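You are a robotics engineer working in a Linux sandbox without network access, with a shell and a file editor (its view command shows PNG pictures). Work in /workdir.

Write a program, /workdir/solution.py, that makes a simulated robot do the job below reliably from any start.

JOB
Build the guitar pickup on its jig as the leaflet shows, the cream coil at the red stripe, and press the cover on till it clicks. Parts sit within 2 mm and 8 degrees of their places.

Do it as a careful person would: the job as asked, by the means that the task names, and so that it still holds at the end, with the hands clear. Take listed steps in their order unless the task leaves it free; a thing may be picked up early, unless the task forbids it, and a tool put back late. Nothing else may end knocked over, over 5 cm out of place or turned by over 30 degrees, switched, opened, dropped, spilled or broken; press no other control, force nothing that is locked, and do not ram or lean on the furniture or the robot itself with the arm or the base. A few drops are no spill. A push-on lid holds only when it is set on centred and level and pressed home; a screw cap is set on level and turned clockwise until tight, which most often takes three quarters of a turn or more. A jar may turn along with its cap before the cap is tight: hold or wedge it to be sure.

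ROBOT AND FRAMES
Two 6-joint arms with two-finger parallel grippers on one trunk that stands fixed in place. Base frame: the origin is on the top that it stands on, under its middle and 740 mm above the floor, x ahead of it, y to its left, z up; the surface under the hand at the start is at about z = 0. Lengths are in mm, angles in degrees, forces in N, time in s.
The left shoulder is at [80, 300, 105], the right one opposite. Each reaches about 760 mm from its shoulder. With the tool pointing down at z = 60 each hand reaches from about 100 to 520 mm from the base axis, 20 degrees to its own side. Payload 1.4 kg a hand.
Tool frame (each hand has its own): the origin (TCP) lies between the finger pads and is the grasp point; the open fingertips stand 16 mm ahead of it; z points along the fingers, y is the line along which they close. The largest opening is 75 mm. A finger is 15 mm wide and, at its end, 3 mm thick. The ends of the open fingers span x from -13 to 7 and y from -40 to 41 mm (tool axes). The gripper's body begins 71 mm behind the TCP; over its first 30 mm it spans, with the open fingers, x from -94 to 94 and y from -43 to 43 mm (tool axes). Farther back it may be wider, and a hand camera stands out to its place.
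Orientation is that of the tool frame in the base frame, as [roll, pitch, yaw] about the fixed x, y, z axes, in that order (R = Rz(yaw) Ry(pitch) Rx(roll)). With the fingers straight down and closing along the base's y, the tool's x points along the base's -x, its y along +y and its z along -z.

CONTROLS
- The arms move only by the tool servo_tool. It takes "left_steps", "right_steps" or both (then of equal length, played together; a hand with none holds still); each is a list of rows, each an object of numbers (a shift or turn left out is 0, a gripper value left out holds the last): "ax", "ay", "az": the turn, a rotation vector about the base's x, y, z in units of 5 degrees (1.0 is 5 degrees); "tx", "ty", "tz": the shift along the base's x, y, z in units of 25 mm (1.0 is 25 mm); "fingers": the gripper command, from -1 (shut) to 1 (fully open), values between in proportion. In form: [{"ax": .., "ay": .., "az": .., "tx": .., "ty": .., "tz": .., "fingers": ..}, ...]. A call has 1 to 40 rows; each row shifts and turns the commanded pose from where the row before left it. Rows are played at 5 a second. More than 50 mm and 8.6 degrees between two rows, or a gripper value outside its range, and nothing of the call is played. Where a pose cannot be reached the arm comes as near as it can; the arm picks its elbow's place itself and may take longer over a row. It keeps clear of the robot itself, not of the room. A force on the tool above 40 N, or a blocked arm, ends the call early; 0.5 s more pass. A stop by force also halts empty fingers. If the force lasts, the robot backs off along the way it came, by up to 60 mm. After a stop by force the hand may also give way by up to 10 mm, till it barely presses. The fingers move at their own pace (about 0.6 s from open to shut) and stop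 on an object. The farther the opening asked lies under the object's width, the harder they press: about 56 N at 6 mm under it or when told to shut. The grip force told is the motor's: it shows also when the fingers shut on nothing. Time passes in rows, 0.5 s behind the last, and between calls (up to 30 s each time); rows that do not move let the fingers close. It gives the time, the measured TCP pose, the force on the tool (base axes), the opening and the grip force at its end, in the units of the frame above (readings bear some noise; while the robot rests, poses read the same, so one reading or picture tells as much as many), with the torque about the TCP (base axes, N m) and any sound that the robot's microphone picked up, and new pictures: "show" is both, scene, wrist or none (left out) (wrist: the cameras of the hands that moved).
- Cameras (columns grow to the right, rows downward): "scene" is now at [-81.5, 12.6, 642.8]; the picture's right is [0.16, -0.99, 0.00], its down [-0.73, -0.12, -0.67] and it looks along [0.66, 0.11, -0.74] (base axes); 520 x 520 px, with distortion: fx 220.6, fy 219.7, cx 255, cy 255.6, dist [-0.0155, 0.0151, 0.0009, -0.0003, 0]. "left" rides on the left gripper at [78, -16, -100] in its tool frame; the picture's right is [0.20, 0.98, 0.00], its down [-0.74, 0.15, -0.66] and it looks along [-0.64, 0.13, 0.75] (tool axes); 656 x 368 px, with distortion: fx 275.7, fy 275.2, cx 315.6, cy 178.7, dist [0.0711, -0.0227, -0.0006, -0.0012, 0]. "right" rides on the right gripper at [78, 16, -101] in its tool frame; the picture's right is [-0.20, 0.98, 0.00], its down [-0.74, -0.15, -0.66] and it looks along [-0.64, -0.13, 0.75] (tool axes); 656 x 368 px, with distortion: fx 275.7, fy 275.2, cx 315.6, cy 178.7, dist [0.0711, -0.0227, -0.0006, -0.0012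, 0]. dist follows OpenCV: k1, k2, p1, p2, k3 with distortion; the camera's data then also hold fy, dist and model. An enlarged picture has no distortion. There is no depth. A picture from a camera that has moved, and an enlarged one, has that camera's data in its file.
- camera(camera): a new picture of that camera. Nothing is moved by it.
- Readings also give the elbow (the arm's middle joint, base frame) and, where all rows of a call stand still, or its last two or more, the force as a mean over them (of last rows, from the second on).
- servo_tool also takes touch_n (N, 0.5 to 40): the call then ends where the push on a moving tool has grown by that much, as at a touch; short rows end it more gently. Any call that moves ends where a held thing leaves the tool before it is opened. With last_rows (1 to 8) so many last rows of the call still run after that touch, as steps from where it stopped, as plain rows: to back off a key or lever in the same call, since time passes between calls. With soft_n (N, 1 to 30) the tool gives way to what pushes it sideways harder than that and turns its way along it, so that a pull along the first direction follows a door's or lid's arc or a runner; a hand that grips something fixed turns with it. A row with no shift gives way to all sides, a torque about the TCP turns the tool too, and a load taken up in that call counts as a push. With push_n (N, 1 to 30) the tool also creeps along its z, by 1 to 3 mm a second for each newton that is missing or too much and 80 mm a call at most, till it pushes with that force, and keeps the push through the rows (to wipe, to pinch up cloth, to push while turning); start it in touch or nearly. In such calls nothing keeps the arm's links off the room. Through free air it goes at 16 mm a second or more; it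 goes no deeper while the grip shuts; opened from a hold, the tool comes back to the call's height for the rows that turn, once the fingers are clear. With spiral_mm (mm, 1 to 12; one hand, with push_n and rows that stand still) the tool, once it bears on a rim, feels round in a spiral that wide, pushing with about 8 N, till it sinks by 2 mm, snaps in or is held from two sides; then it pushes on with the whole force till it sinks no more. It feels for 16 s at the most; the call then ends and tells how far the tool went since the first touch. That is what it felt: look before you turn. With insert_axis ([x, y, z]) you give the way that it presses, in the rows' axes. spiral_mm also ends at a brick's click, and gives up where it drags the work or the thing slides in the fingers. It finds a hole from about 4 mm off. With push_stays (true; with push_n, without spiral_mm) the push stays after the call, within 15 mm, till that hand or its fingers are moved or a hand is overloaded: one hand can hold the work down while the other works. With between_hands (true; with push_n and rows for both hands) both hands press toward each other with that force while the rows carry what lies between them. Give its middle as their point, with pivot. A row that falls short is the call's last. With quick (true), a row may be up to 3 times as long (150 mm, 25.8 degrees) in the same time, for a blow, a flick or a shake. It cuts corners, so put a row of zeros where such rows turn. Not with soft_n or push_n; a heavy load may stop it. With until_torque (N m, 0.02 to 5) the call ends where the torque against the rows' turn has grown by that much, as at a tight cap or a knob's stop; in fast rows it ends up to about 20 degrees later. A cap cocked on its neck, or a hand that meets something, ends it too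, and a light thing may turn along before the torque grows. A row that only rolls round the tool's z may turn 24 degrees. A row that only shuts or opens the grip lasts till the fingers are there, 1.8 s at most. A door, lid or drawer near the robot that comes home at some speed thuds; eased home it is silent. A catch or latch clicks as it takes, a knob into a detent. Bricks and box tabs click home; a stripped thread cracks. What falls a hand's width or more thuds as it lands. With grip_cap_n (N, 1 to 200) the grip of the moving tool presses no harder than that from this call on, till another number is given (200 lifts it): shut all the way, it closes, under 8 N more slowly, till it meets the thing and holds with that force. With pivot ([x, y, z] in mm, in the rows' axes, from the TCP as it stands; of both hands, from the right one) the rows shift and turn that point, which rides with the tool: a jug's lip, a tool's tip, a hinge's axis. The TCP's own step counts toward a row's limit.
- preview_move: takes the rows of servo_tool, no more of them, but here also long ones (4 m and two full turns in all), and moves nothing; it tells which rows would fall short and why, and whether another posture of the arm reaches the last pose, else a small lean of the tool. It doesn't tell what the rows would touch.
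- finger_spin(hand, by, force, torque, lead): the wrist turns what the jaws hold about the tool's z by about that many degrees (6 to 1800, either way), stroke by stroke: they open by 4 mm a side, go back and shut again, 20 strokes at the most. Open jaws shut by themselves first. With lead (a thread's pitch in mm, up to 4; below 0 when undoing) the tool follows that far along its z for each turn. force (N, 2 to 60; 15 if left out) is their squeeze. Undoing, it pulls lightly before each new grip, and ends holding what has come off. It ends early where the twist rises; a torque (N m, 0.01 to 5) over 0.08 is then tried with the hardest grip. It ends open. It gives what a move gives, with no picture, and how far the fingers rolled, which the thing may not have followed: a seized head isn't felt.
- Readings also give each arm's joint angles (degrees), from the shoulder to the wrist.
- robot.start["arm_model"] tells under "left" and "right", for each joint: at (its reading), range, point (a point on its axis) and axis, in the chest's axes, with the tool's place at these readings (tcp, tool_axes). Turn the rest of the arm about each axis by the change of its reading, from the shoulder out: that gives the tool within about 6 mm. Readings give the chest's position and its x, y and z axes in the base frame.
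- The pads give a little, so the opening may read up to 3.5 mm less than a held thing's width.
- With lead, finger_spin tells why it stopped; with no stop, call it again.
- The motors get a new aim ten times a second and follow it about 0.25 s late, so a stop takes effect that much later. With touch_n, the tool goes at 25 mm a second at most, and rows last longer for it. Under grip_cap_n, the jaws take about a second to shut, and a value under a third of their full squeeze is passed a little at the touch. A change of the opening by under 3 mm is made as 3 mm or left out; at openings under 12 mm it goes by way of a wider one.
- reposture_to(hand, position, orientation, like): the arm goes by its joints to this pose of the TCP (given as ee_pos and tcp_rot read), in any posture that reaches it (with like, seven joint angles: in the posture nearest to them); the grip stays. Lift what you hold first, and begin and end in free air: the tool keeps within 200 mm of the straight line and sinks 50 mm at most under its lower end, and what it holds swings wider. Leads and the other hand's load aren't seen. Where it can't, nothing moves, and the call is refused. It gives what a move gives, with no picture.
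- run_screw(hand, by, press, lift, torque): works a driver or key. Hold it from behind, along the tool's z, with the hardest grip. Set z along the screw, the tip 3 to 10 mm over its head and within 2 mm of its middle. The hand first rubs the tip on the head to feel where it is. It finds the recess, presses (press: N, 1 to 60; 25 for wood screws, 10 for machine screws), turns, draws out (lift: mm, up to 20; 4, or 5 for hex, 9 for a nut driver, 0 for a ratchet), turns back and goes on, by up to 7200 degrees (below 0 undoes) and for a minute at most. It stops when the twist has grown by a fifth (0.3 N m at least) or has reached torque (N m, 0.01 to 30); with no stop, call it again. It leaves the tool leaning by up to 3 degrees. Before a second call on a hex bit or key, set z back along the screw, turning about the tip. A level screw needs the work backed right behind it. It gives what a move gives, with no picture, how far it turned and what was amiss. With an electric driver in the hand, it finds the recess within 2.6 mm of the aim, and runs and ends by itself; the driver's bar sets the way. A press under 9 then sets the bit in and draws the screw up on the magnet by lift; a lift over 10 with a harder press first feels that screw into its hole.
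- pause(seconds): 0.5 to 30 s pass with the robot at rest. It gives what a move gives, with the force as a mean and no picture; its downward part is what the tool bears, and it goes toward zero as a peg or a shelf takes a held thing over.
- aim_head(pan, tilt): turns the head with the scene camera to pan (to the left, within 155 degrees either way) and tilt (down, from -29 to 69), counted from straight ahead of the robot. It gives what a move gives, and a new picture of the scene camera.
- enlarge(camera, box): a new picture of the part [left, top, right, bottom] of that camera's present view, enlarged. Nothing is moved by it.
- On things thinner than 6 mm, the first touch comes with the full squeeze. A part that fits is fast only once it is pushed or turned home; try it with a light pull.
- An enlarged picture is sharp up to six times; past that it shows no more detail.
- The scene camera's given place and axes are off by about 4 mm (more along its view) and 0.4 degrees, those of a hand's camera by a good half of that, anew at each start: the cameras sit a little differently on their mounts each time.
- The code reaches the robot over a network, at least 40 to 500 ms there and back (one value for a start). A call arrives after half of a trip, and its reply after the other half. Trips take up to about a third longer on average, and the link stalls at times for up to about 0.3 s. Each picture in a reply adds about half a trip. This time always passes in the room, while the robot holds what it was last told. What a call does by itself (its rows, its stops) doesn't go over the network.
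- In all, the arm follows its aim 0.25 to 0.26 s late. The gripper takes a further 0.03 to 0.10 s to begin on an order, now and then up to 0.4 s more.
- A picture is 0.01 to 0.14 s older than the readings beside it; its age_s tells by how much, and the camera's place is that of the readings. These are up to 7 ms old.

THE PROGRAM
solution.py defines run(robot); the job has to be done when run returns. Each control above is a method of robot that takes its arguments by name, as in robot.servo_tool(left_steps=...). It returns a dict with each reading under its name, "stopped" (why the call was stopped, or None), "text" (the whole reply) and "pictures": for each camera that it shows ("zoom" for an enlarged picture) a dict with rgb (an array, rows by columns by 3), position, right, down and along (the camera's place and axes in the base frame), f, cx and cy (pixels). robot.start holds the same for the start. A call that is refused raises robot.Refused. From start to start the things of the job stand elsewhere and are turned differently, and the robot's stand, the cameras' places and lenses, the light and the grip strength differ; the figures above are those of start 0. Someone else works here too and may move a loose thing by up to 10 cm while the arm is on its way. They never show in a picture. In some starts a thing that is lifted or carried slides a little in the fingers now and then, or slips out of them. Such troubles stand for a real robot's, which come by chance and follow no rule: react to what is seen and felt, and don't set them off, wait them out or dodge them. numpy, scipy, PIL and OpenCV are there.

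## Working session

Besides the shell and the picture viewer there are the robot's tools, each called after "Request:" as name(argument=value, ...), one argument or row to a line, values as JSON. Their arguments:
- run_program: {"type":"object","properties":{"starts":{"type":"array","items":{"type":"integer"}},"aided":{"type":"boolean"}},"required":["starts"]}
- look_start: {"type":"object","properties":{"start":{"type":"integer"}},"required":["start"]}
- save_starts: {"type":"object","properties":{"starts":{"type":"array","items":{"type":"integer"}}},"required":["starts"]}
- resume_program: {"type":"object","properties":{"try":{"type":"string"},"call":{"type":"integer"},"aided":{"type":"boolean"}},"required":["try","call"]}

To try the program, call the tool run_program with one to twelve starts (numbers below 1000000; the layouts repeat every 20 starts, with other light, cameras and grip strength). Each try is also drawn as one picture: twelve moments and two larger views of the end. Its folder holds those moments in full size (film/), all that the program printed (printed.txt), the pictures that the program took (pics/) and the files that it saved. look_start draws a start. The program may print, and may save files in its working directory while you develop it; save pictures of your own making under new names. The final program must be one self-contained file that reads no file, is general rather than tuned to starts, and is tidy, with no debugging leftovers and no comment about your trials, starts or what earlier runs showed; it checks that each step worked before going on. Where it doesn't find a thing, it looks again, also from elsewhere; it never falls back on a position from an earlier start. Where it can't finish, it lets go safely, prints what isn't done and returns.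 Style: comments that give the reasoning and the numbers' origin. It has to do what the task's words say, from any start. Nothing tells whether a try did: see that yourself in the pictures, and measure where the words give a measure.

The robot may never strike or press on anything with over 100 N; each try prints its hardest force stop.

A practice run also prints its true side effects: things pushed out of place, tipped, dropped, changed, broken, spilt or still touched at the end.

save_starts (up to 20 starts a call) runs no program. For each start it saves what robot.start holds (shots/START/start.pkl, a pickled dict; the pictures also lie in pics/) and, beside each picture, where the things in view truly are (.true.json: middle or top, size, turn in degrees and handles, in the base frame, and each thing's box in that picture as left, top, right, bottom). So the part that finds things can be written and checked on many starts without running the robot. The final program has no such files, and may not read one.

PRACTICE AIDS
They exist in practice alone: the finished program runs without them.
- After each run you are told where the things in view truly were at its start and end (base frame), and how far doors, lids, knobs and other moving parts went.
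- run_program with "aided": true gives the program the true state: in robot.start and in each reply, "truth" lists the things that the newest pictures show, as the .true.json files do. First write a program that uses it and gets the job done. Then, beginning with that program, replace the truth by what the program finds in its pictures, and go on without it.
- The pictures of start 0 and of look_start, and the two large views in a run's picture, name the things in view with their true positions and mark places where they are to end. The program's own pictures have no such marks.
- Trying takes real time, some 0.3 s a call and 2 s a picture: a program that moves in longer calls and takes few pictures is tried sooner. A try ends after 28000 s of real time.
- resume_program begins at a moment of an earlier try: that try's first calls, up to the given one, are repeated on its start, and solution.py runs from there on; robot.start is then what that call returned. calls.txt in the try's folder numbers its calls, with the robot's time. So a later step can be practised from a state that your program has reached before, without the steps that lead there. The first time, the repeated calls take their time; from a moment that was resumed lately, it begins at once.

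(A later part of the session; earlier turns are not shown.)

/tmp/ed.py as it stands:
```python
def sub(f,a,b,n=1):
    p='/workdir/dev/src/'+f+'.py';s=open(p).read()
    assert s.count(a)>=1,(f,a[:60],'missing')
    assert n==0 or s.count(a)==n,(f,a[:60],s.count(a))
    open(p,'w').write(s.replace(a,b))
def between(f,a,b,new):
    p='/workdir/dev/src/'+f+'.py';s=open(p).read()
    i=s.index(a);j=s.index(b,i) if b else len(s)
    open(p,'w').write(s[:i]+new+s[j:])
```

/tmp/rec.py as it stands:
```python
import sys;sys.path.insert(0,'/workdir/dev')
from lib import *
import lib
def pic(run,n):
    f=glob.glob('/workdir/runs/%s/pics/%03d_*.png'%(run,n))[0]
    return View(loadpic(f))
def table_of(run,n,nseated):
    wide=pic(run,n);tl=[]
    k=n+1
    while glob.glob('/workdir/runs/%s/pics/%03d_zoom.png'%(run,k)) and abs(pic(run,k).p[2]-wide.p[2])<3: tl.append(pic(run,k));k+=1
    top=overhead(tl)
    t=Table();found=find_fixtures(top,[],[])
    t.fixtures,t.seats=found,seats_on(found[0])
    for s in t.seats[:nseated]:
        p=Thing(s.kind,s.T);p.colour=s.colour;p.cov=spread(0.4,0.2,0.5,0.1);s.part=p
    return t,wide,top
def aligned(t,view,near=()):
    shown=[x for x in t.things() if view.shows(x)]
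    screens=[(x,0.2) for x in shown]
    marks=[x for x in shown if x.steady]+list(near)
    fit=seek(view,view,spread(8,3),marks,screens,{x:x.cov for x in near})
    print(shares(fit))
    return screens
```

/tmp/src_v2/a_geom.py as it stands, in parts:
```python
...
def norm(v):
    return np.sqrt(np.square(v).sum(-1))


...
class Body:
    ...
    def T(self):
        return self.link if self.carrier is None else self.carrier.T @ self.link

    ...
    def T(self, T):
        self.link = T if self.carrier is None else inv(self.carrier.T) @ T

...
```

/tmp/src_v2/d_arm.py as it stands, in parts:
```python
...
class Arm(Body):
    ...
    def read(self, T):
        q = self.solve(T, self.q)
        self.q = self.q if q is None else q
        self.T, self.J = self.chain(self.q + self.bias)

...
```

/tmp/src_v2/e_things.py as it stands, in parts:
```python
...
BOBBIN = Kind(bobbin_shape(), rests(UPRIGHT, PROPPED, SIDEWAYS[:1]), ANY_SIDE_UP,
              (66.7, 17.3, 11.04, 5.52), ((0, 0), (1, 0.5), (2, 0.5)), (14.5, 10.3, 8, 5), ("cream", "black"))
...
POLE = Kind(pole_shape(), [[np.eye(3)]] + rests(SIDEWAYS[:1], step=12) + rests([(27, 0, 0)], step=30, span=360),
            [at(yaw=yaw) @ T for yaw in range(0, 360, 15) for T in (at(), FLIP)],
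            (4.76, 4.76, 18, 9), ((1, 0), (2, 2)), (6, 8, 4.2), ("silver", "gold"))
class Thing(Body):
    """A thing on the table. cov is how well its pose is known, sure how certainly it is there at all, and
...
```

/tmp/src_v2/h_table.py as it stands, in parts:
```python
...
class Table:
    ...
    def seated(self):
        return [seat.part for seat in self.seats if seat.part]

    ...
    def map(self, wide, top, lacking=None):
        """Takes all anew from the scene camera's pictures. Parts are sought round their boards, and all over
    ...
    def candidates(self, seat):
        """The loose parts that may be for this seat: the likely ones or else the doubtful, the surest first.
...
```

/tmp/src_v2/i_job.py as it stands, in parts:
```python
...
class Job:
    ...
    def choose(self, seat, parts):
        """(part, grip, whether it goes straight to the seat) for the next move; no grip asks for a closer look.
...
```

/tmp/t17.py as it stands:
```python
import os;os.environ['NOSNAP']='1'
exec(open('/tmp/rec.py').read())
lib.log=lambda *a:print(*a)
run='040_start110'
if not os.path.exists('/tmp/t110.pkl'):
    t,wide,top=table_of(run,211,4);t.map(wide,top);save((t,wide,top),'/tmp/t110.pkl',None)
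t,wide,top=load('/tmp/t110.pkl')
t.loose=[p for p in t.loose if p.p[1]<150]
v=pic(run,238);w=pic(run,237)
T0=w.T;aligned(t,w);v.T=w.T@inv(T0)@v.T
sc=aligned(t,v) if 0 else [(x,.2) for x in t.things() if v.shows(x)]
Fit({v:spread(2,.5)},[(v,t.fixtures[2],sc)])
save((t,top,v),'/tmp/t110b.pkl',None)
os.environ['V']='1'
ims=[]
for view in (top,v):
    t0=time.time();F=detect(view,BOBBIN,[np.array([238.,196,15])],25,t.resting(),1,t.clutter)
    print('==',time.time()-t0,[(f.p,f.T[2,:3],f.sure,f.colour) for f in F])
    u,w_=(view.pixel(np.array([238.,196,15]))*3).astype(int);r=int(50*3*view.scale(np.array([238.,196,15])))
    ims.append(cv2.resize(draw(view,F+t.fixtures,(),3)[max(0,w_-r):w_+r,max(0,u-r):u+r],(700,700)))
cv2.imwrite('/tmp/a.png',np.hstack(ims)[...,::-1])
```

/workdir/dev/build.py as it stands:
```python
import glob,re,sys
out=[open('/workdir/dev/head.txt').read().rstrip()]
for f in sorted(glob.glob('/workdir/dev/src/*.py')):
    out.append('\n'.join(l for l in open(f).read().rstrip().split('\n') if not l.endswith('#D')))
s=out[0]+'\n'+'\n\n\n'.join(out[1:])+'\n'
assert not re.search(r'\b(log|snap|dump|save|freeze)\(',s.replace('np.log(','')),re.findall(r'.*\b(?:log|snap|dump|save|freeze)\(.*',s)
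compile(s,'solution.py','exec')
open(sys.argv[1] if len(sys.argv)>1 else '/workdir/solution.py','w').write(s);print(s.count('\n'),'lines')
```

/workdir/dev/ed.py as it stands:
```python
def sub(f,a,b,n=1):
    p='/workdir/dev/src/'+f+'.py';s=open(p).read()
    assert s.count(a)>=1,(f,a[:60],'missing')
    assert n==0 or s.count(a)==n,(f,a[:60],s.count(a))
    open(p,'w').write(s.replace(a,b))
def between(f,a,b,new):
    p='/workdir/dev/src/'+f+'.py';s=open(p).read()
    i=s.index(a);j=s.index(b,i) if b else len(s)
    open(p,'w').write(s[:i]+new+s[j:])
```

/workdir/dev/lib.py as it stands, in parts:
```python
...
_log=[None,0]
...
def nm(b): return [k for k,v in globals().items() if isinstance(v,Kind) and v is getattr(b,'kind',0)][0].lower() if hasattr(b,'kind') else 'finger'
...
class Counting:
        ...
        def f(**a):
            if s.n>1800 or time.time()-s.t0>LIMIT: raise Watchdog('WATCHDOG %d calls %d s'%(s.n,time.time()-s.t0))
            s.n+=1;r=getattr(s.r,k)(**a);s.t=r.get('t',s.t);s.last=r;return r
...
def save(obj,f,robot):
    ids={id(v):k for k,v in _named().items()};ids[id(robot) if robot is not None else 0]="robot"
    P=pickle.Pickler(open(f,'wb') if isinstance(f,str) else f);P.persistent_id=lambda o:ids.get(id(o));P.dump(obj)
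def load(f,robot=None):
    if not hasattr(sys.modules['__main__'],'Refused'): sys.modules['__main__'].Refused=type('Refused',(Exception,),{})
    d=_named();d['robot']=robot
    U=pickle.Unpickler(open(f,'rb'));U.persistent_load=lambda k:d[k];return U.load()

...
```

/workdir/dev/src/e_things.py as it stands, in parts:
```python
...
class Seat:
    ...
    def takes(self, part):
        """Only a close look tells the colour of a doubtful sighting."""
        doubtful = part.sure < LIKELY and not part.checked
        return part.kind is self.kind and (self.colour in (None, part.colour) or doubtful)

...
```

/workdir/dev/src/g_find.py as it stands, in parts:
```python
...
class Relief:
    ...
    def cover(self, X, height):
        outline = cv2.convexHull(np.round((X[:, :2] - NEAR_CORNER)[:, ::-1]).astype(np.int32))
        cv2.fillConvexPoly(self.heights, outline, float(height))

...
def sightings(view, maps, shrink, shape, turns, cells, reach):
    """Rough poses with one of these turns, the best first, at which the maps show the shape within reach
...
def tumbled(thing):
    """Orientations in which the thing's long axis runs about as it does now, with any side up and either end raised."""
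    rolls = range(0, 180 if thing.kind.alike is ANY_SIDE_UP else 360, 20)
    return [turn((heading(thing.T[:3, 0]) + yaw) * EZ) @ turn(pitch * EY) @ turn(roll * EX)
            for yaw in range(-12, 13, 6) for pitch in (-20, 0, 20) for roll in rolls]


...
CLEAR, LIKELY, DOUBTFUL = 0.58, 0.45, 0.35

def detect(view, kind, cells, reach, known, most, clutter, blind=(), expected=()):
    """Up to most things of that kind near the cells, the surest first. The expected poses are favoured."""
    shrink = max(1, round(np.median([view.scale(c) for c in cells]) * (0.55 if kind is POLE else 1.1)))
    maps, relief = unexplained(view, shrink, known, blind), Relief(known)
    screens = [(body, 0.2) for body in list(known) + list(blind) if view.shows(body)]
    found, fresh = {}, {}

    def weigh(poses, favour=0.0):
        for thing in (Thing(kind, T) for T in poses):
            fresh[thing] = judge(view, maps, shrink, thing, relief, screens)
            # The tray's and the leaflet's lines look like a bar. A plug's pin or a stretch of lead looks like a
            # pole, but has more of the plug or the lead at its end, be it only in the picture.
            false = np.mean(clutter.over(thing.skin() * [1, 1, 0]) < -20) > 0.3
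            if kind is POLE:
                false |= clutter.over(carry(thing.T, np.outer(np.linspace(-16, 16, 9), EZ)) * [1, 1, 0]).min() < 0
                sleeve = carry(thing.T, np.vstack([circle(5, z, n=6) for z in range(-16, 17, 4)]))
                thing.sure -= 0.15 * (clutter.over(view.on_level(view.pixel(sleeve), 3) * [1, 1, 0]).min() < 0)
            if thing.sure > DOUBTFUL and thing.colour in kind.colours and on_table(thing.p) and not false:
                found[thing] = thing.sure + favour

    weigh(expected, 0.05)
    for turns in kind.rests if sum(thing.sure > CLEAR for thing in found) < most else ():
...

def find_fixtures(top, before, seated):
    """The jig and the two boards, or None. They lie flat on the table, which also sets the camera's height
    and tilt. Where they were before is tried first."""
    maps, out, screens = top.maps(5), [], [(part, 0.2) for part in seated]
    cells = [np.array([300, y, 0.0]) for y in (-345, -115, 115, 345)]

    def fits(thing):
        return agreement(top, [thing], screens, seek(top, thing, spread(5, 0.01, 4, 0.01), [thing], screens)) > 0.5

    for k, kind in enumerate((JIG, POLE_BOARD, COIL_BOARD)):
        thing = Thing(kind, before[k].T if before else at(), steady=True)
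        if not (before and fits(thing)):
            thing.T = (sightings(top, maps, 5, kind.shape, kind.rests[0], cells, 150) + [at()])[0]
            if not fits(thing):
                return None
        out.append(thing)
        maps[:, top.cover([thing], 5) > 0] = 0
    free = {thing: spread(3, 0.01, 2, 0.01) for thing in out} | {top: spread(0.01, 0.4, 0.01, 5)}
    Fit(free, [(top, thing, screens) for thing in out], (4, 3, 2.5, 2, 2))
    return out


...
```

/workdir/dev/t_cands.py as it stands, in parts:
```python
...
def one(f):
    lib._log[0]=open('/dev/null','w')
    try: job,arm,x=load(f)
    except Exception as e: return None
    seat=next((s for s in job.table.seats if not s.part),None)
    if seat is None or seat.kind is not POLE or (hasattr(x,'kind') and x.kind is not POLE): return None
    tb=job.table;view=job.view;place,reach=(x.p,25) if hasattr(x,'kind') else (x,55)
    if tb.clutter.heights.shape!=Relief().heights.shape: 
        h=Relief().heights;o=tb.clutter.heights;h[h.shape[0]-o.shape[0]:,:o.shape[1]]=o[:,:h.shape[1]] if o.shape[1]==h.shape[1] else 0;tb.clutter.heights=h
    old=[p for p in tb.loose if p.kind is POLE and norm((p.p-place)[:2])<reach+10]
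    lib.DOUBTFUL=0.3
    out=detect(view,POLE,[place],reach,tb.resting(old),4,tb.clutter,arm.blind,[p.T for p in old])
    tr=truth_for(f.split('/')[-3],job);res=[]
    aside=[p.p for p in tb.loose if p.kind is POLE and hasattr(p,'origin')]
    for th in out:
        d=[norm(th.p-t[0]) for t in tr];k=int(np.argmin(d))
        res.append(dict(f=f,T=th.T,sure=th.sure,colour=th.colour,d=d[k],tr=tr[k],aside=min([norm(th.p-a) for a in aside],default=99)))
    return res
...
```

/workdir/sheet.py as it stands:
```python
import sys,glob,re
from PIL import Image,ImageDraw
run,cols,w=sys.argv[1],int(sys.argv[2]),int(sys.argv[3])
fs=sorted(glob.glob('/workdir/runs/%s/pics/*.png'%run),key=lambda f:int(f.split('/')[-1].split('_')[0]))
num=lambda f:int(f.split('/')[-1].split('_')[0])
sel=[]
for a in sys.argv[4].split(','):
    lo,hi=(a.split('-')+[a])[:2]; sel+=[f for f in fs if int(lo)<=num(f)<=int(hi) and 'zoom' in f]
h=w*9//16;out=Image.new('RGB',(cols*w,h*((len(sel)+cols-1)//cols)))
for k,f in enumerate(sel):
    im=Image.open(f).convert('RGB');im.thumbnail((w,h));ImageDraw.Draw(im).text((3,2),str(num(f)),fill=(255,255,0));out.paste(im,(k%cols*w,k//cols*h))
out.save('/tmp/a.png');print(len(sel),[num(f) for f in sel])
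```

View /tmp/a.png

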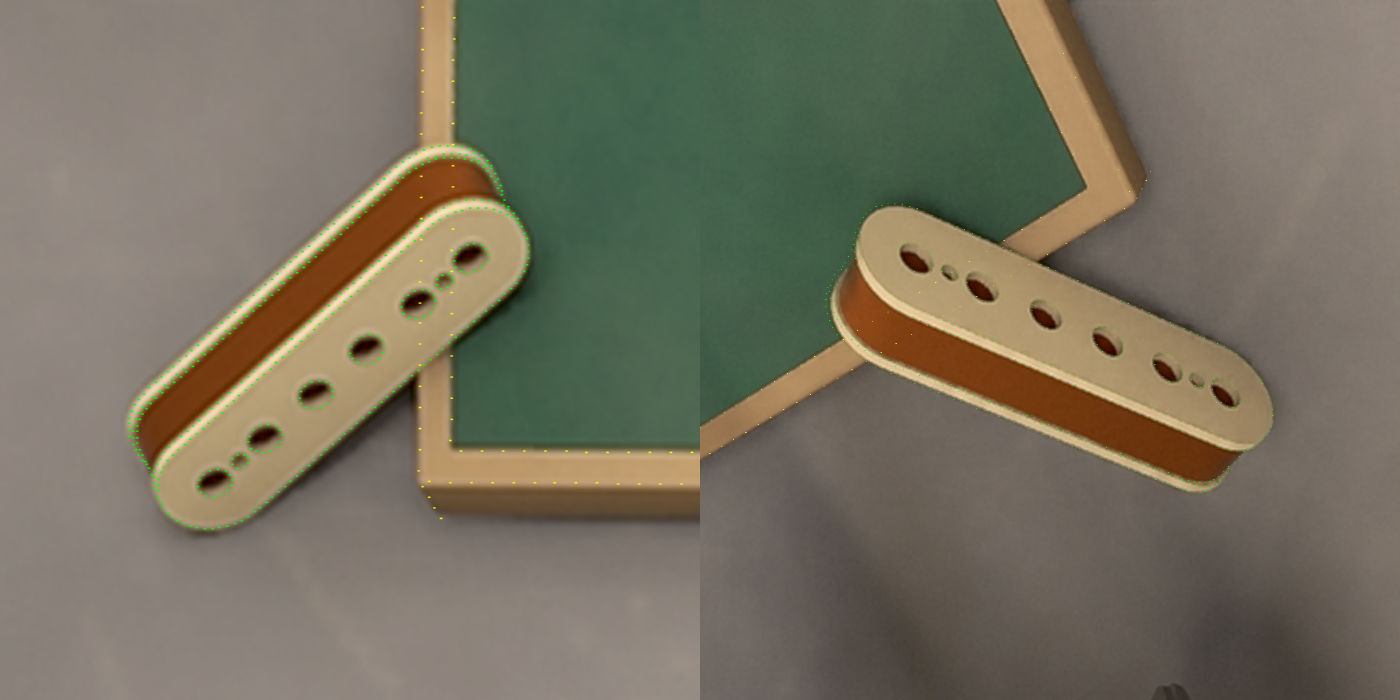

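```bash
cd /workdir/dev; python3 - <<'EOF'
from ed import *
sub('e_things','''        """Only a close look tells the colour of a doubtful sighting."""
        doubtful = part.sure < LIKELY and not part.checked
''','''        """Only a close look tells the colour of a doubtful sighting, and a coil has to lie flat to show it."""
        doubtful = part.sure < LIKELY and not part.checked or part.kind is BOBBIN and abs(part.T[2, 2]) < 0.7
''')
EOF
cat > /tmp/t18.py <<'EOF'
import sys; sys.path.insert(0,'/workdir/dev')
import os;os.environ['NOSNAP']='1'
from lib import *
import lib,re
from multiprocessing import Pool
new=lib.detect
s=open('/tmp/src_v2/g_find.py').read();s=s[s.index('def detect('):s.index('def find_fixtures(')]
exec(s,lib.__dict__);old=lib.detect
def one(f):
    lib._log[0]=open('/dev/null','w')
    d=load(f);job=d[0];t=job.table;out=[];ts=[0,0]
    def both_(view,kind,*a):
        if kind is POLE: return []
        t0=time.time();b=new(view,kind,*a);t1=time.time();c=old(view,kind,*a);ts[1]+=t1-t0;ts[0]+=time.time()-t1
        for tag,x,y in (('lost',c,b),('gained',b,c)):
            for p in x:
                m=[q for q in y if norm(q.p-p.p)<1 and abs(q.sure-p.sure)<0.01]
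                if not m: out.append('%s %s %s %s %.2f'%(tag,nm(p),p.p.round(),p.T[2,:3].round(1),p.sure))
        return b
    lib.detect=both_
    t.map(d[1],d[2],BOBBIN if len(t.seated())==4 else None)
    return f[5:-4],np.round(ts,1),out
if __name__=='__main__':
    os.chdir('/workdir');fs=sorted(glob.glob('runs/03[3-8]*/o/000_survey.pkl'))[-24:]
    with Pool(2) as P: R=P.map(one,fs,1)
    print(len(R),np.sum([r[1] for r in R],0))
    for r in R:
        if r[2]: print(*r)
EOF
time timeout 200 python3 /tmp/t18.py
cat > /tmp/t19.py <<'EOF'
import os;os.environ['NOSNAP']='1'
exec(open('/tmp/rec.py').read())
job=load(sorted(glob.glob('/workdir/runs/038*/o/000_survey.pkl'))[0])[0]
t,wide,top=load('/tmp/t110.pkl');job.table=t
lib.log=lambda *a:print(*a)
t.map(wide,top)
s=t.seats[4];parts=t.candidates(s);print([(p.p,p.colour,p.sure) for p in parts])
for k in range(2):
    part,grip,direct=job.choose(s,parts);print(part.p,direct,grip and (grip.arm.hand,grip.cost,grip.width,(part.T@grip.link)[:3,1:3].T))
    part.checked=True
EOF
python3 /tmp/t19.py
```

```text
MAP bob0.75 boc0.78 co 0.76 pog0.79 pog0.79 pog0.73 pog0.69 pos0.64 pos0.62 pog0.62 pos0.61 pos0.54 pos0.54 pos0.53 pog0.51
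[(array([238.35, 198.96,  17.24]), 'cream', np.float64(0.7777816600445542)), (array([410.42,  79.08,   8.64]), 'black', np.float64(0.7472471760395405))]
[238.35 198.96  17.24] False ('left', 1.2, np.float64(11.04), array([[ 0.88,  0.44, -0.18],
       [-0.01, -0.36, -0.93]]))
[238.35 198.96  17.24] False ('left', 1.2, np.float64(11.04), array([[ 0.88,  0.44, -0.18],
       [-0.01, -0.36, -0.93]]))
real	3m20.020s
user	0m0.544s
sys	0m0.147s
```

```bash
cd /workdir/dev; pkill -f t18.py; python3 - <<'EOF'
from ed import *
between('g_find','''    done = [thing for thing in found if thing.sure > CLEAR + 0.07]''','''    out, taken = [], view.cover((), 2)''','''    places = []
    for thing in sorted(fresh, key=lambda thing: -fresh[thing] - thing.sure) if kind is not POLE else ():
        if len(places) < most and all(norm((thing.p - p)[:2]) > kind.shape.radius for p in places):
            places.append(thing.p)
            if fresh[thing] > 0.42 and thing.sure < CLEAR + 0.07:
                weigh(sightings(view, maps, shrink, kind.shape, tumbled(thing), [thing.p], 10)[:3])
''')
EOF
python3 /tmp/t17.py 2>&1 | cut -c1-170 | grep "=="
sed -i 's/\[-24:\]/[-10:]/' /tmp/t18.py; time timeout 120 python3 /tmp/t18.py; pkill -f t18.py
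```

```text
== 1.243546724319458 [(array([236.92, 197.87,  17.61]), array([-0.3 ,  0.87, -0.4 ]), np.float64(0.6492171582301824), 'cream')]
== 0.8256659507751465 [(array([237.72, 198.45,  17.87]), array([-0.37,  0.92, -0.13]), np.float64(0.7249025475061109), 'cream')]
real	2m0.017s
user	0m0.512s
sys	0m0.057s
```

```bash
cd /workdir/dev; pgrep -fa python | head; python3 - <<'EOF'
from ed import *
sub('g_find','''        for thing in (Thing(kind, T) for T in poses):
''','''        things = [Thing(kind, T) for T in poses]
        for thing in things:
''')
sub('g_find','''                found[thing] = thing.sure + favour
''','''                found[thing] = thing.sure + favour
        return things
''')
sub('g_find','''                weigh(sightings(view, maps, shrink, kind.shape, tumbled(thing), [thing.p], 10)[:3])
''','''                rough = weigh(sightings(view, maps, shrink, kind.shape, tumbled(thing), [thing.p], 10)[:3])
                weigh(other.T for other in rough if other.sure > LIKELY)   # one fit mends some 8 degrees of tilt
''')
EOF
python3 /tmp/t17.py 2>&1 | cut -c1-170 | grep "==" &
sed -i 's/\[-10:\]/[-2:]/; s/with Pool(2) as P: R=P.map(one,fs,1)/R=list(map(one,fs))/' /tmp/t18.py; time timeout 60 python3 /tmp/t18.py; wait
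```

```text
== 1.16542649269104 [(array([237.12, 198.  ,  17.23]), array([-0.3 ,  0.87, -0.4 ]), np.float64(0.6496101269775663), 'cream')]
== 0.83170485496521 [(array([237.77, 198.47,  17.78]), array([-0.37,  0.92, -0.14]), np.float64(0.7286757478815904), 'cream')]
2 [24.  25.3]
038_start61/o/000_survey [17.6 18.7] ['lost cover [ 393. -209.   32.] [-0.  1.  0.] 0.44', 'gained cover [ 399. -210.   25.] [-0.1 -0.3 -0.9] 0.44', 'lost cover [ 393. -209.   32.] [-0.  1.  0.] 0.44', 'gained cover [ 399. -210.   25.] [-0.1 -0.3 -0.9] 0.44']
real	1m0.011s
user	1m1.037s
sys	0m1.406s
```

```bash
cd /workdir/dev; python3 - <<'EOF'
from ed import *
sub('g_find','''        things = [Thing(kind, T) for T in poses]
        for thing in things:
''','''        for thing in (Thing(kind, T) for T in poses):
''')
sub('g_find','''        return things
''','')
sub('g_find','''                rough = weigh(sightings(view, maps, shrink, kind.shape, tumbled(thing), [thing.p], 10)[:3])
                weigh(other.T for other in rough if other.sure > LIKELY)   # one fit mends some 8 degrees of tilt
''','''                weigh(sightings(view, maps, shrink, kind.shape, tumbled(thing), [thing.p], 10)[:3])
''')
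sub('g_find','else 360, 20)','else 360, 12)')
sub('g_find','range(-12, 13, 6) for pitch','range(-15, 16, 5) for pitch')
EOF
python3 /tmp/t17.py 2>&1 | cut -c1-170 | grep "=="; python3 build.py /tmp/built.py; python3 /tmp/unused.py | head -3; awk 'length>120' /tmp/built.py
```

```text
== 1.3226487636566162 [(array([238.28, 198.95,  17.35]), array([-0.31,  0.93, -0.18]), np.float64(0.7779167543795795), 'cream')]
== 0.987896203994751 [(array([237.73, 198.45,  17.86]), array([-0.37,  0.92, -0.13]), np.float64(0.7249991184624263), 'cream')]
2560 lines
once []
undefined set()
unread follow way
```

```bash
cd /workdir; python3 dev/build.py; cp solution.py /tmp/solution_v3.py; rm -rf /tmp/src_v3; cp -r dev/src /tmp/src_v3; python3 -c "import ast;ast.parse(open('solution.py').read())"; pgrep -fa "t1[0-9].py"
```

```text
2560 lines
```

Request:
run_program(
  starts=[112,113,114,115,116,117],
)

```text
start 112: the program ran to its end; ended at 705 s after 308 calls; force stops 0; side effects: none; picture: runs/041_start112/film.png
truly, at the start (base frame, mm): pickup baseplate middle [352.0, 328.0, 29.0], turned -89.0 degrees; bar magnet middle [354.0, 243.0, 23.0], turned -89.0 degrees; maple spacer middle [304.0, 241.0, 23.0], turned -89.0 degrees; maple spacer middle [259.0, 240.0, 23.0], turned -89.0 degrees; cream coil bobbin middle [230.0, 343.0, 18.0], turned 37.0 degrees; black coil bobbin middle [299.0, 326.0, 18.0], turned -89.0 degrees; gold pole piece middle [382.0, -212.0, 21.0], turned -150.0 degrees; open pickup cover middle [350.0, -83.0, 22.0], turned -27.0 degrees; blue mini plug middle [374.0, -288.0, 5.0], turned 90.0 degrees; blue mini plug middle [374.0, -322.0, 5.0], turned 90.0 degrees; blue mini plug middle [374.0, -252.0, 5.0], turned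 90.0 degrees; blue harness lead middle [449.0, -270.0, 2.0]; blue mini plug middle [374.0, -358.0, 5.0], turned 90.0 degrees; coil parts board middle [308.0, 286.0, 14.0], turned -89.0 degrees; blue harness lead middle [449.0, -340.0, 2.0]; blue mini plug middle [374.0, -392.0, 5.0], turned 90.0 degrees
truly, at the end (base frame, mm): pickup baseplate middle [347.0, 180.0, 14.0], turned 161.0 degrees; bar magnet middle [354.0, 243.0, 23.0], turned -89.0 degrees; maple spacer middle [304.0, 241.0, 23.0], turned -89.0 degrees; maple spacer middle [259.0, 240.0, 23.0], turned -89.0 degrees; cream coil bobbin middle [230.0, 343.0, 18.0], turned 37.0 degrees; black coil bobbin middle [299.0, 326.0, 18.0], turned -89.0 degrees; open pickup cover middle [350.0, -83.0, 22.0], turned -27.0 degrees; yellow scrap tray middle [265.0, -432.0, 13.0], turned -90.0 degrees; blue mini plug middle [374.0, -428.0, 5.0], turned 90.0 degrees; blue mini plug middle [374.0, -392.0, 5.0], turned 90.0 degrees; red mini plug middle [374.0, 518.0, 5.0], turned 90.0 degrees; red mini plug middle [374.0, 552.0, 5.0], turned 90.0 degrees; red mini plug middle [374.0, 482.0, 5.0], turned 90.0 degrees; red mini plug middle [374.0, 588.0, 5.0], turned 90.0 degrees; red mini plug middle [374.0, 448.0, 5.0], turned 90.0 degrees; blue mini plug middle [374.0, -358.0, 5.0], turned 90.0 degrees
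Trouble: stopped in row 24 (left hand): the held thing left the tool; the commanded pose is now the measured one.
Stopped, for no baseplate is to be found. Not done: baseplate, magnet, spacer, spacer, cream coil, black coil, silver pole, silver pole, silver pole, silver pole, silver pole, silver pole, gold pole, gold pole, gold pole, gold pole, gold pole, gold pole, cover.

start 113: the program ran to its end; ended at 2735 s after 1969 calls; force stops 1, the hardest at 40 N; side effects: none; picture: runs/041_start113/film.png
truly, at the start (base frame, mm): pickup baseplate middle [360.0, 307.0, 29.0], turned -101.0 degrees; bar magnet middle [345.0, 223.0, 23.0], turned -101.0 degrees; maple spacer middle [296.0, 232.0, 23.0], turned -101.0 degrees; maple spacer middle [252.0, 240.0, 23.0], turned -101.0 degrees; cream coil bobbin middle [221.0, 339.0, 14.0], turned 29.0 degrees; black coil bobbin middle [311.0, 382.0, 15.0], turned -69.0 degrees; silver pole piece middle [353.0, -226.0, 9.0], turned -4.0 degrees; silver pole piece middle [394.0, -215.0, 9.0], turned 157.0 degrees; gold pole piece middle [400.0, -83.0, 9.0], turned -151.0 degrees; open pickup cover middle [353.0, -125.0, 22.0], turned -90.0 degrees; blue mini plug middle [374.0, -288.0, 5.0], turned 90.0 degrees; blue mini plug middle [374.0, -322.0, 5.0], turned 90.0 degrees; blue mini plug middle [374.0, -252.0, 5.0], turned 90.0 degrees; blue harness lead middle [449.0, -270.0, 2.0]; blue mini plug middle [374.0, -358.0, 5.0], turned 90.0 degrees; coil parts board middle [309.0, 276.0, 14.0], turned -101.0 degrees
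truly, at the end (base frame, mm): pickup baseplate middle [300.0, 80.0, 33.0], turned 90.0 degrees; bar magnet middle [301.0, 81.0, 36.0], turned -90.0 degrees; maple spacer middle [286.0, 81.0, 36.0], turned 89.0 degrees; cream coil bobbin middle [292.0, 81.0, 45.0], turned 90.0 degrees; black coil bobbin middle [310.0, 81.0, 45.0], turned -90.0 degrees; silver pole piece middle [292.0, 66.0, 42.0], turned 52.0 degrees; silver pole piece middle [292.0, 56.0, 42.0], turned -63.0 degrees; open pickup cover middle [229.0, 106.0, 17.0], turned 125.0 degrees; yellow scrap tray middle [265.0, -432.0, 13.0], turned -90.0 degrees; red mini plug middle [374.0, 518.0, 5.0], turned 90.0 degrees; red mini plug middle [374.0, 482.0, 5.0], turned 90.0 degrees; red mini plug middle [374.0, 552.0, 5.0], turned 90.0 degrees; red mini plug middle [374.0, 448.0, 5.0], turned 90.0 degrees; blue mini plug middle [374.0, -428.0, 5.0], turned 90.0 degrees; red mini plug middle [374.0, 588.0, 5.0], turned 90.0 degrees; red mini plug middle [374.0, 412.0, 5.0], turned 90.0 degrees
Trouble: stopped in row 1 (left hand): the force on the tool passed its limit at 40 N (the readings are from after the stop); the commanded pose is now the measured one.
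Trouble: the part is not to be seen in its place.
Trouble: stopped in row 5 (right hand): the held thing left the tool; the commanded pose is now the measured one.
Trouble: the part does not go in.
Trouble: the part does not go in.
Stopped, for the cover does not go into its place. Not done: cover.

start 114: the program ran to its end; ended at 1585 s after 889 calls; force stops 0; side effects: none; picture: runs/041_start114/film.png
truly, at the start (base frame, mm): pickup baseplate middle [350.0, 225.0, 29.0], turned -90.0 degrees; bar magnet middle [350.0, 140.0, 23.0], turned -90.0 degrees; maple spacer middle [300.0, 140.0, 23.0], turned -90.0 degrees; maple spacer middle [255.0, 140.0, 23.0], turned -90.0 degrees; cream coil bobbin middle [233.0, 274.0, 18.0], turned -45.0 degrees; black coil bobbin middle [297.0, 225.0, 18.0], turned -90.0 degrees; silver pole piece middle [385.0, -202.0, 21.0], turned 108.0 degrees; silver pole piece middle [400.0, -286.0, 2.0], turned -102.0 degrees; silver pole piece middle [372.0, -139.0, 21.0], turned 98.0 degrees; silver pole piece middle [390.0, -116.0, 9.0], turned 113.0 degrees; silver pole piece middle [394.0, -142.0, 9.0], turned 108.0 degrees; gold pole piece middle [392.0, -323.0, 9.0], turned -109.0 degrees; gold pole piece middle [389.0, -166.0, 21.0], turned 173.0 degrees; open pickup cover middle [338.0, -308.0, 22.0], turned -102.0 degrees; red mini plug middle [374.0, 312.0, 5.0], turned 90.0 degrees; red mini plug middle [374.0, 348.0, 5.0], turned 90.0 degrees
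truly, at the end (base frame, mm): pickup baseplate middle [300.0, -20.0, 33.0], turned -90.0 degrees; cream coil bobbin middle [291.0, -20.0, 45.0], turned -90.0 degrees; black coil bobbin middle [309.0, -21.0, 45.0], turned -90.0 degrees; silver pole piece middle [291.0, 5.0, 42.0], turned 170.0 degrees; silver pole piece middle [291.0, -45.0, 42.0], turned -149.0 degrees; silver pole piece middle [291.0, -35.0, 42.0], turned -28.0 degrees; silver pole piece middle [291.0, -16.0, 42.0], turned 112.0 degrees; silver pole piece middle [291.0, -6.0, 42.0], turned 134.0 degrees; silver pole piece middle [291.0, -25.0, 42.0], turned 148.0 degrees; gold pole piece middle [309.0, -35.0, 42.0], turned -32.0 degrees; gold pole piece middle [309.0, -46.0, 42.0], turned -45.0 degrees; gold pole piece middle [309.0, -16.0, 42.0], turned 100.0 degrees; gold pole piece middle [309.0, -6.0, 42.0], turned 83.0 degrees; gold pole piece middle [309.0, 5.0, 42.0], turned -114.0 degrees; gold pole piece middle [309.0, -26.0, 42.0], turned 169.0 degrees; open pickup cover middle [300.0, -20.0, 42.0], turned -91.0 degrees
Trouble: the fingers do not come down round the part.
The pickup is built.

start 115: the program ran to its end; ended at 1161 s after 671 calls; force stops 0; side effects: none; picture: runs/041_start115/film.png
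truly, at the start (base frame, mm): pickup baseplate middle [350.0, 225.0, 29.0], turned -90.0 degrees; bar magnet middle [350.0, 140.0, 23.0], turned -90.0 degrees; maple spacer middle [300.0, 140.0, 23.0], turned -90.0 degrees; maple spacer middle [255.0, 140.0, 23.0], turned -90.0 degrees; cream coil bobbin middle [254.0, 267.0, 18.0], turned 105.0 degrees; black coil bobbin middle [406.0, 70.0, 6.0], turned -142.0 degrees; silver pole piece middle [374.0, -257.0, 21.0], turned 105.0 degrees; gold pole piece middle [361.0, -236.0, 21.0], turned 5.0 degrees; gold pole piece middle [344.0, -280.0, 21.0], turned 145.0 degrees; open pickup cover middle [367.0, -169.0, 22.0], turned -49.0 degrees; red mini plug middle [374.0, 312.0, 5.0], turned 90.0 degrees; red mini plug middle [374.0, 348.0, 5.0], turned 90.0 degrees; red harness lead middle [449.0, 330.0, 2.0]; blue mini plug middle [374.0, -352.0, 5.0], turned 90.0 degrees; red mini plug middle [374.0, 382.0, 5.0], turned 90.0 degrees; blue harness lead middle [449.0, -370.0, 2.0]
truly, at the end (base frame, mm): pickup baseplate middle [300.0, -21.0, 33.0], turned -90.0 degrees; cream coil bobbin middle [291.0, -20.0, 45.0], turned 90.0 degrees; black coil bobbin middle [309.0, -20.0, 45.0], turned -90.0 degrees; silver pole piece middle [291.0, -6.0, 42.0], turned -66.0 degrees; silver pole piece middle [291.0, 4.0, 42.0], turned -77.0 degrees; silver pole piece middle [291.0, -36.0, 42.0], turned 116.0 degrees; silver pole piece middle [291.0, -16.0, 42.0], turned -1.0 degrees; silver pole piece middle [291.0, -46.0, 42.0], turned 139.0 degrees; silver pole piece middle [291.0, -26.0, 42.0], turned 33.0 degrees; gold pole piece middle [309.0, 4.0, 42.0], turned 31.0 degrees; gold pole piece middle [309.0, -26.0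, 42.0], turned 48.0 degrees; gold pole piece middle [309.0, -36.0, 42.0], turned 103.0 degrees; gold pole piece middle [309.0, -5.0, 42.0], turned 120.0 degrees; gold pole piece middle [309.0, -16.0, 42.0], turned -171.0 degrees; gold pole piece middle [309.0, -45.0, 42.0], turned 58.0 degrees; open pickup cover middle [300.0, -20.0, 42.0], turned 90.0 degrees
The pickup is built.

start 116: the program ran to its end; ended at 1188 s after 835 calls; force stops 0; side effects: none; picture: runs/041_start116/film.png
truly, at the start (base frame, mm): pickup baseplate middle [312.0, 172.0, 29.0], turned -94.0 degrees; bar magnet middle [306.0, 87.0, 23.0], turned -94.0 degrees; maple spacer middle [256.0, 91.0, 23.0], turned -94.0 degrees; maple spacer middle [211.0, 95.0, 23.0], turned -94.0 degrees; cream coil bobbin middle [218.0, 179.0, 18.0], turned -94.0 degrees; black coil bobbin middle [167.0, 193.0, 9.0], turned -79.0 degrees; open pickup cover middle [330.0, -369.0, 21.0], turned 133.0 degrees; red harness lead middle [399.0, 280.0, 2.0]; red harness lead middle [399.0, 350.0, 2.0]; red mini plug middle [324.0, 298.0, 5.0], turned 90.0 degrees; red mini plug middle [324.0, 262.0, 5.0], turned 90.0 degrees; red mini plug middle [324.0, 332.0, 5.0], turned 90.0 degrees; red mini plug middle [324.0, 368.0, 5.0], turned 90.0 degrees; red harness lead middle [399.0, 420.0, 2.0]; red mini plug middle [324.0, 402.0, 5.0], turned 90.0 degrees; blue harness lead middle [399.0, -420.0, 2.0]
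truly, at the end (base frame, mm): pickup baseplate middle [250.0, -71.0, 33.0], turned -90.0 degrees; cream coil bobbin middle [241.0, -71.0, 45.0], turned -90.0 degrees; black coil bobbin middle [259.0, -71.0, 45.0], turned -90.0 degrees; silver pole piece middle [241.0, -95.0, 42.0], turned -136.0 degrees; silver pole piece middle [241.0, -66.0, 42.0], turned -178.0 degrees; silver pole piece middle [241.0, -46.0, 42.0], turned 92.0 degrees; silver pole piece middle [241.0, -86.0, 42.0], turned 40.0 degrees; silver pole piece middle [241.0, -56.0, 42.0], turned -23.0 degrees; silver pole piece middle [241.0, -75.0, 42.0], turned -30.0 degrees; gold pole piece middle [259.0, -46.0, 42.0], turned 118.0 degrees; gold pole piece middle [259.0, -96.0, 42.0], turned -12.0 degrees; gold pole piece middle [259.0, -56.0, 42.0], turned 139.0 degrees; gold pole piece middle [259.0, -86.0, 42.0], turned 1.0 degrees; gold pole piece middle [259.0, -76.0, 42.0], turned 105.0 degrees; gold pole piece middle [259.0, -66.0, 42.0], turned -78.0 degrees; open pickup cover middle [250.0, -71.0, 42.0], turned 90.0 degrees
Trouble: the part does not go in.
Trouble: the jig or a board is not where it was.
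Trouble: the part is no longer there.
The pickup is built.

start 117: the program ran to its end; ended at 1048 s after 745 calls; force stops 0; side effects: none; picture: runs/041_start117/film.png
truly, at the start (base frame, mm): pickup baseplate middle [300.0, 175.0, 29.0], turned -90.0 degrees; bar magnet middle [300.0, 90.0, 23.0], turned -90.0 degrees; maple spacer middle [250.0, 90.0, 23.0], turned -90.0 degrees; maple spacer middle [205.0, 90.0, 23.0], turned -90.0 degrees; cream coil bobbin middle [229.0, 177.0, 18.0], turned -21.0 degrees; black coil bobbin middle [150.0, 180.0, 9.0], turned -83.0 degrees; silver pole piece middle [343.0, -334.0, 9.0], turned 114.0 degrees; silver pole piece middle [341.0, -376.0, 9.0], turned -168.0 degrees; gold pole piece middle [344.0, -304.0, 9.0], turned 70.0 degrees; gold pole piece middle [350.0, -235.0, 9.0], turned 22.0 degrees; open pickup cover middle [303.0, -275.0, 22.0], turned -90.0 degrees; red harness lead middle [399.0, 280.0, 2.0]; red harness lead middle [399.0, 350.0, 2.0]; red mini plug middle [324.0, 298.0, 5.0], turned 90.0 degrees; red mini plug middle [324.0, 262.0, 5.0], turned 90.0 degrees; red mini plug middle [324.0, 332.0, 5.0], turned 90.0 degrees
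truly, at the end (base frame, mm): pickup baseplate middle [250.0, -71.0, 33.0], turned -90.0 degrees; cream coil bobbin middle [241.0, -71.0, 45.0], turned 90.0 degrees; black coil bobbin middle [259.0, -71.0, 45.0], turned 90.0 degrees; silver pole piece middle [241.0, -95.0, 42.0], turned 150.0 degrees; silver pole piece middle [241.0, -56.0, 42.0], turned -124.0 degrees; silver pole piece middle [241.0, -65.0, 42.0], turned 108.0 degrees; silver pole piece middle [241.0, -86.0, 42.0], turned -88.0 degrees; silver pole piece middle [241.0, -76.0, 42.0], turned 85.0 degrees; silver pole piece middle [241.0, -46.0, 42.0], turned -16.0 degrees; gold pole piece middle [259.0, -46.0, 42.0], turned 106.0 degrees; gold pole piece middle [259.0, -96.0, 42.0], turned 32.0 degrees; gold pole piece middle [259.0, -86.0, 42.0], turned -28.0 degrees; gold pole piece middle [259.0, -66.0, 42.0], turned -45.0 degrees; gold pole piece middle [259.0, -56.0, 42.0], turned 45.0 degrees; gold pole piece middle [259.0, -76.0, 42.0], turned -73.0 degrees; open pickup cover middle [250.0, -71.0, 42.0], turned -91.0 degrees
Trouble: the arm has not followed.
Trouble: the arm has not followed.
Trouble: the arm has not followed.
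The pickup is built.
```

```bash
cd /workdir; ls runs/041_start112/pics | grep scene.png | tr '\n' ' '; echo; ls runs/041_start113/pics | grep scene.png | tr '\n' ' '; grep aim_head runs/041_start113/calls.txt | tr '\n' ';'; python3 - <<'EOF'
import glob
from PIL import Image,ImageDraw
run='041_start113'
fs=sorted(glob.glob('/workdir/runs/%s/pics/*zoom.png'%run),key=lambda f:int(f.split('/')[-1].split('_')[0]))
num=lambda f:int(f.split('/')[-1].split('_')[0])
sel=[f for f in fs if num(f)>800];sel=sel[::max(1,len(sel)//48)][:48]
w,h,cols=266,150,6
out=Image.new('RGB',(cols*w,h*8))
for k,f in enumerate(sel):
    im=Image.open(f).convert('RGB');im.thumbnail((w,h));ImageDraw.Draw(im).text((3,2),str(num(f)),fill=(255,255,0));out.paste(im,(k%cols*w,k//cols*h))
out.save('/tmp/b.png')
EOF
python3 sheet.py 041_start112 6 266 30-110
```

```text
000_scene.png 006_scene.png 037_scene.png 062_scene.png 204_scene.png 
000_scene.png 006_scene.png 1036_scene.png 1156_scene.png 134_scene.png 567_scene.png 907_scene.png 5 10.9 s aim_head;115 159.3 s aim_head;523 689.3 s aim_head;853 1204.0 s aim_head;980 1390.9 s aim_head;1099 1534.8 s aim_head;48 [31, 38, 39, 40, 41, 42, 43, 44, 45, 46, 47, 48, 51, 52, 56, 58, 59, 63, 64, 65, 66, 67, 68, 69, 70, 71, 72, 73, 76, 77, 79, 80, 83, 84, 86, 87, 90, 91, 93, 94, 97, 98, 100, 101, 104, 105, 107, 108]
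```

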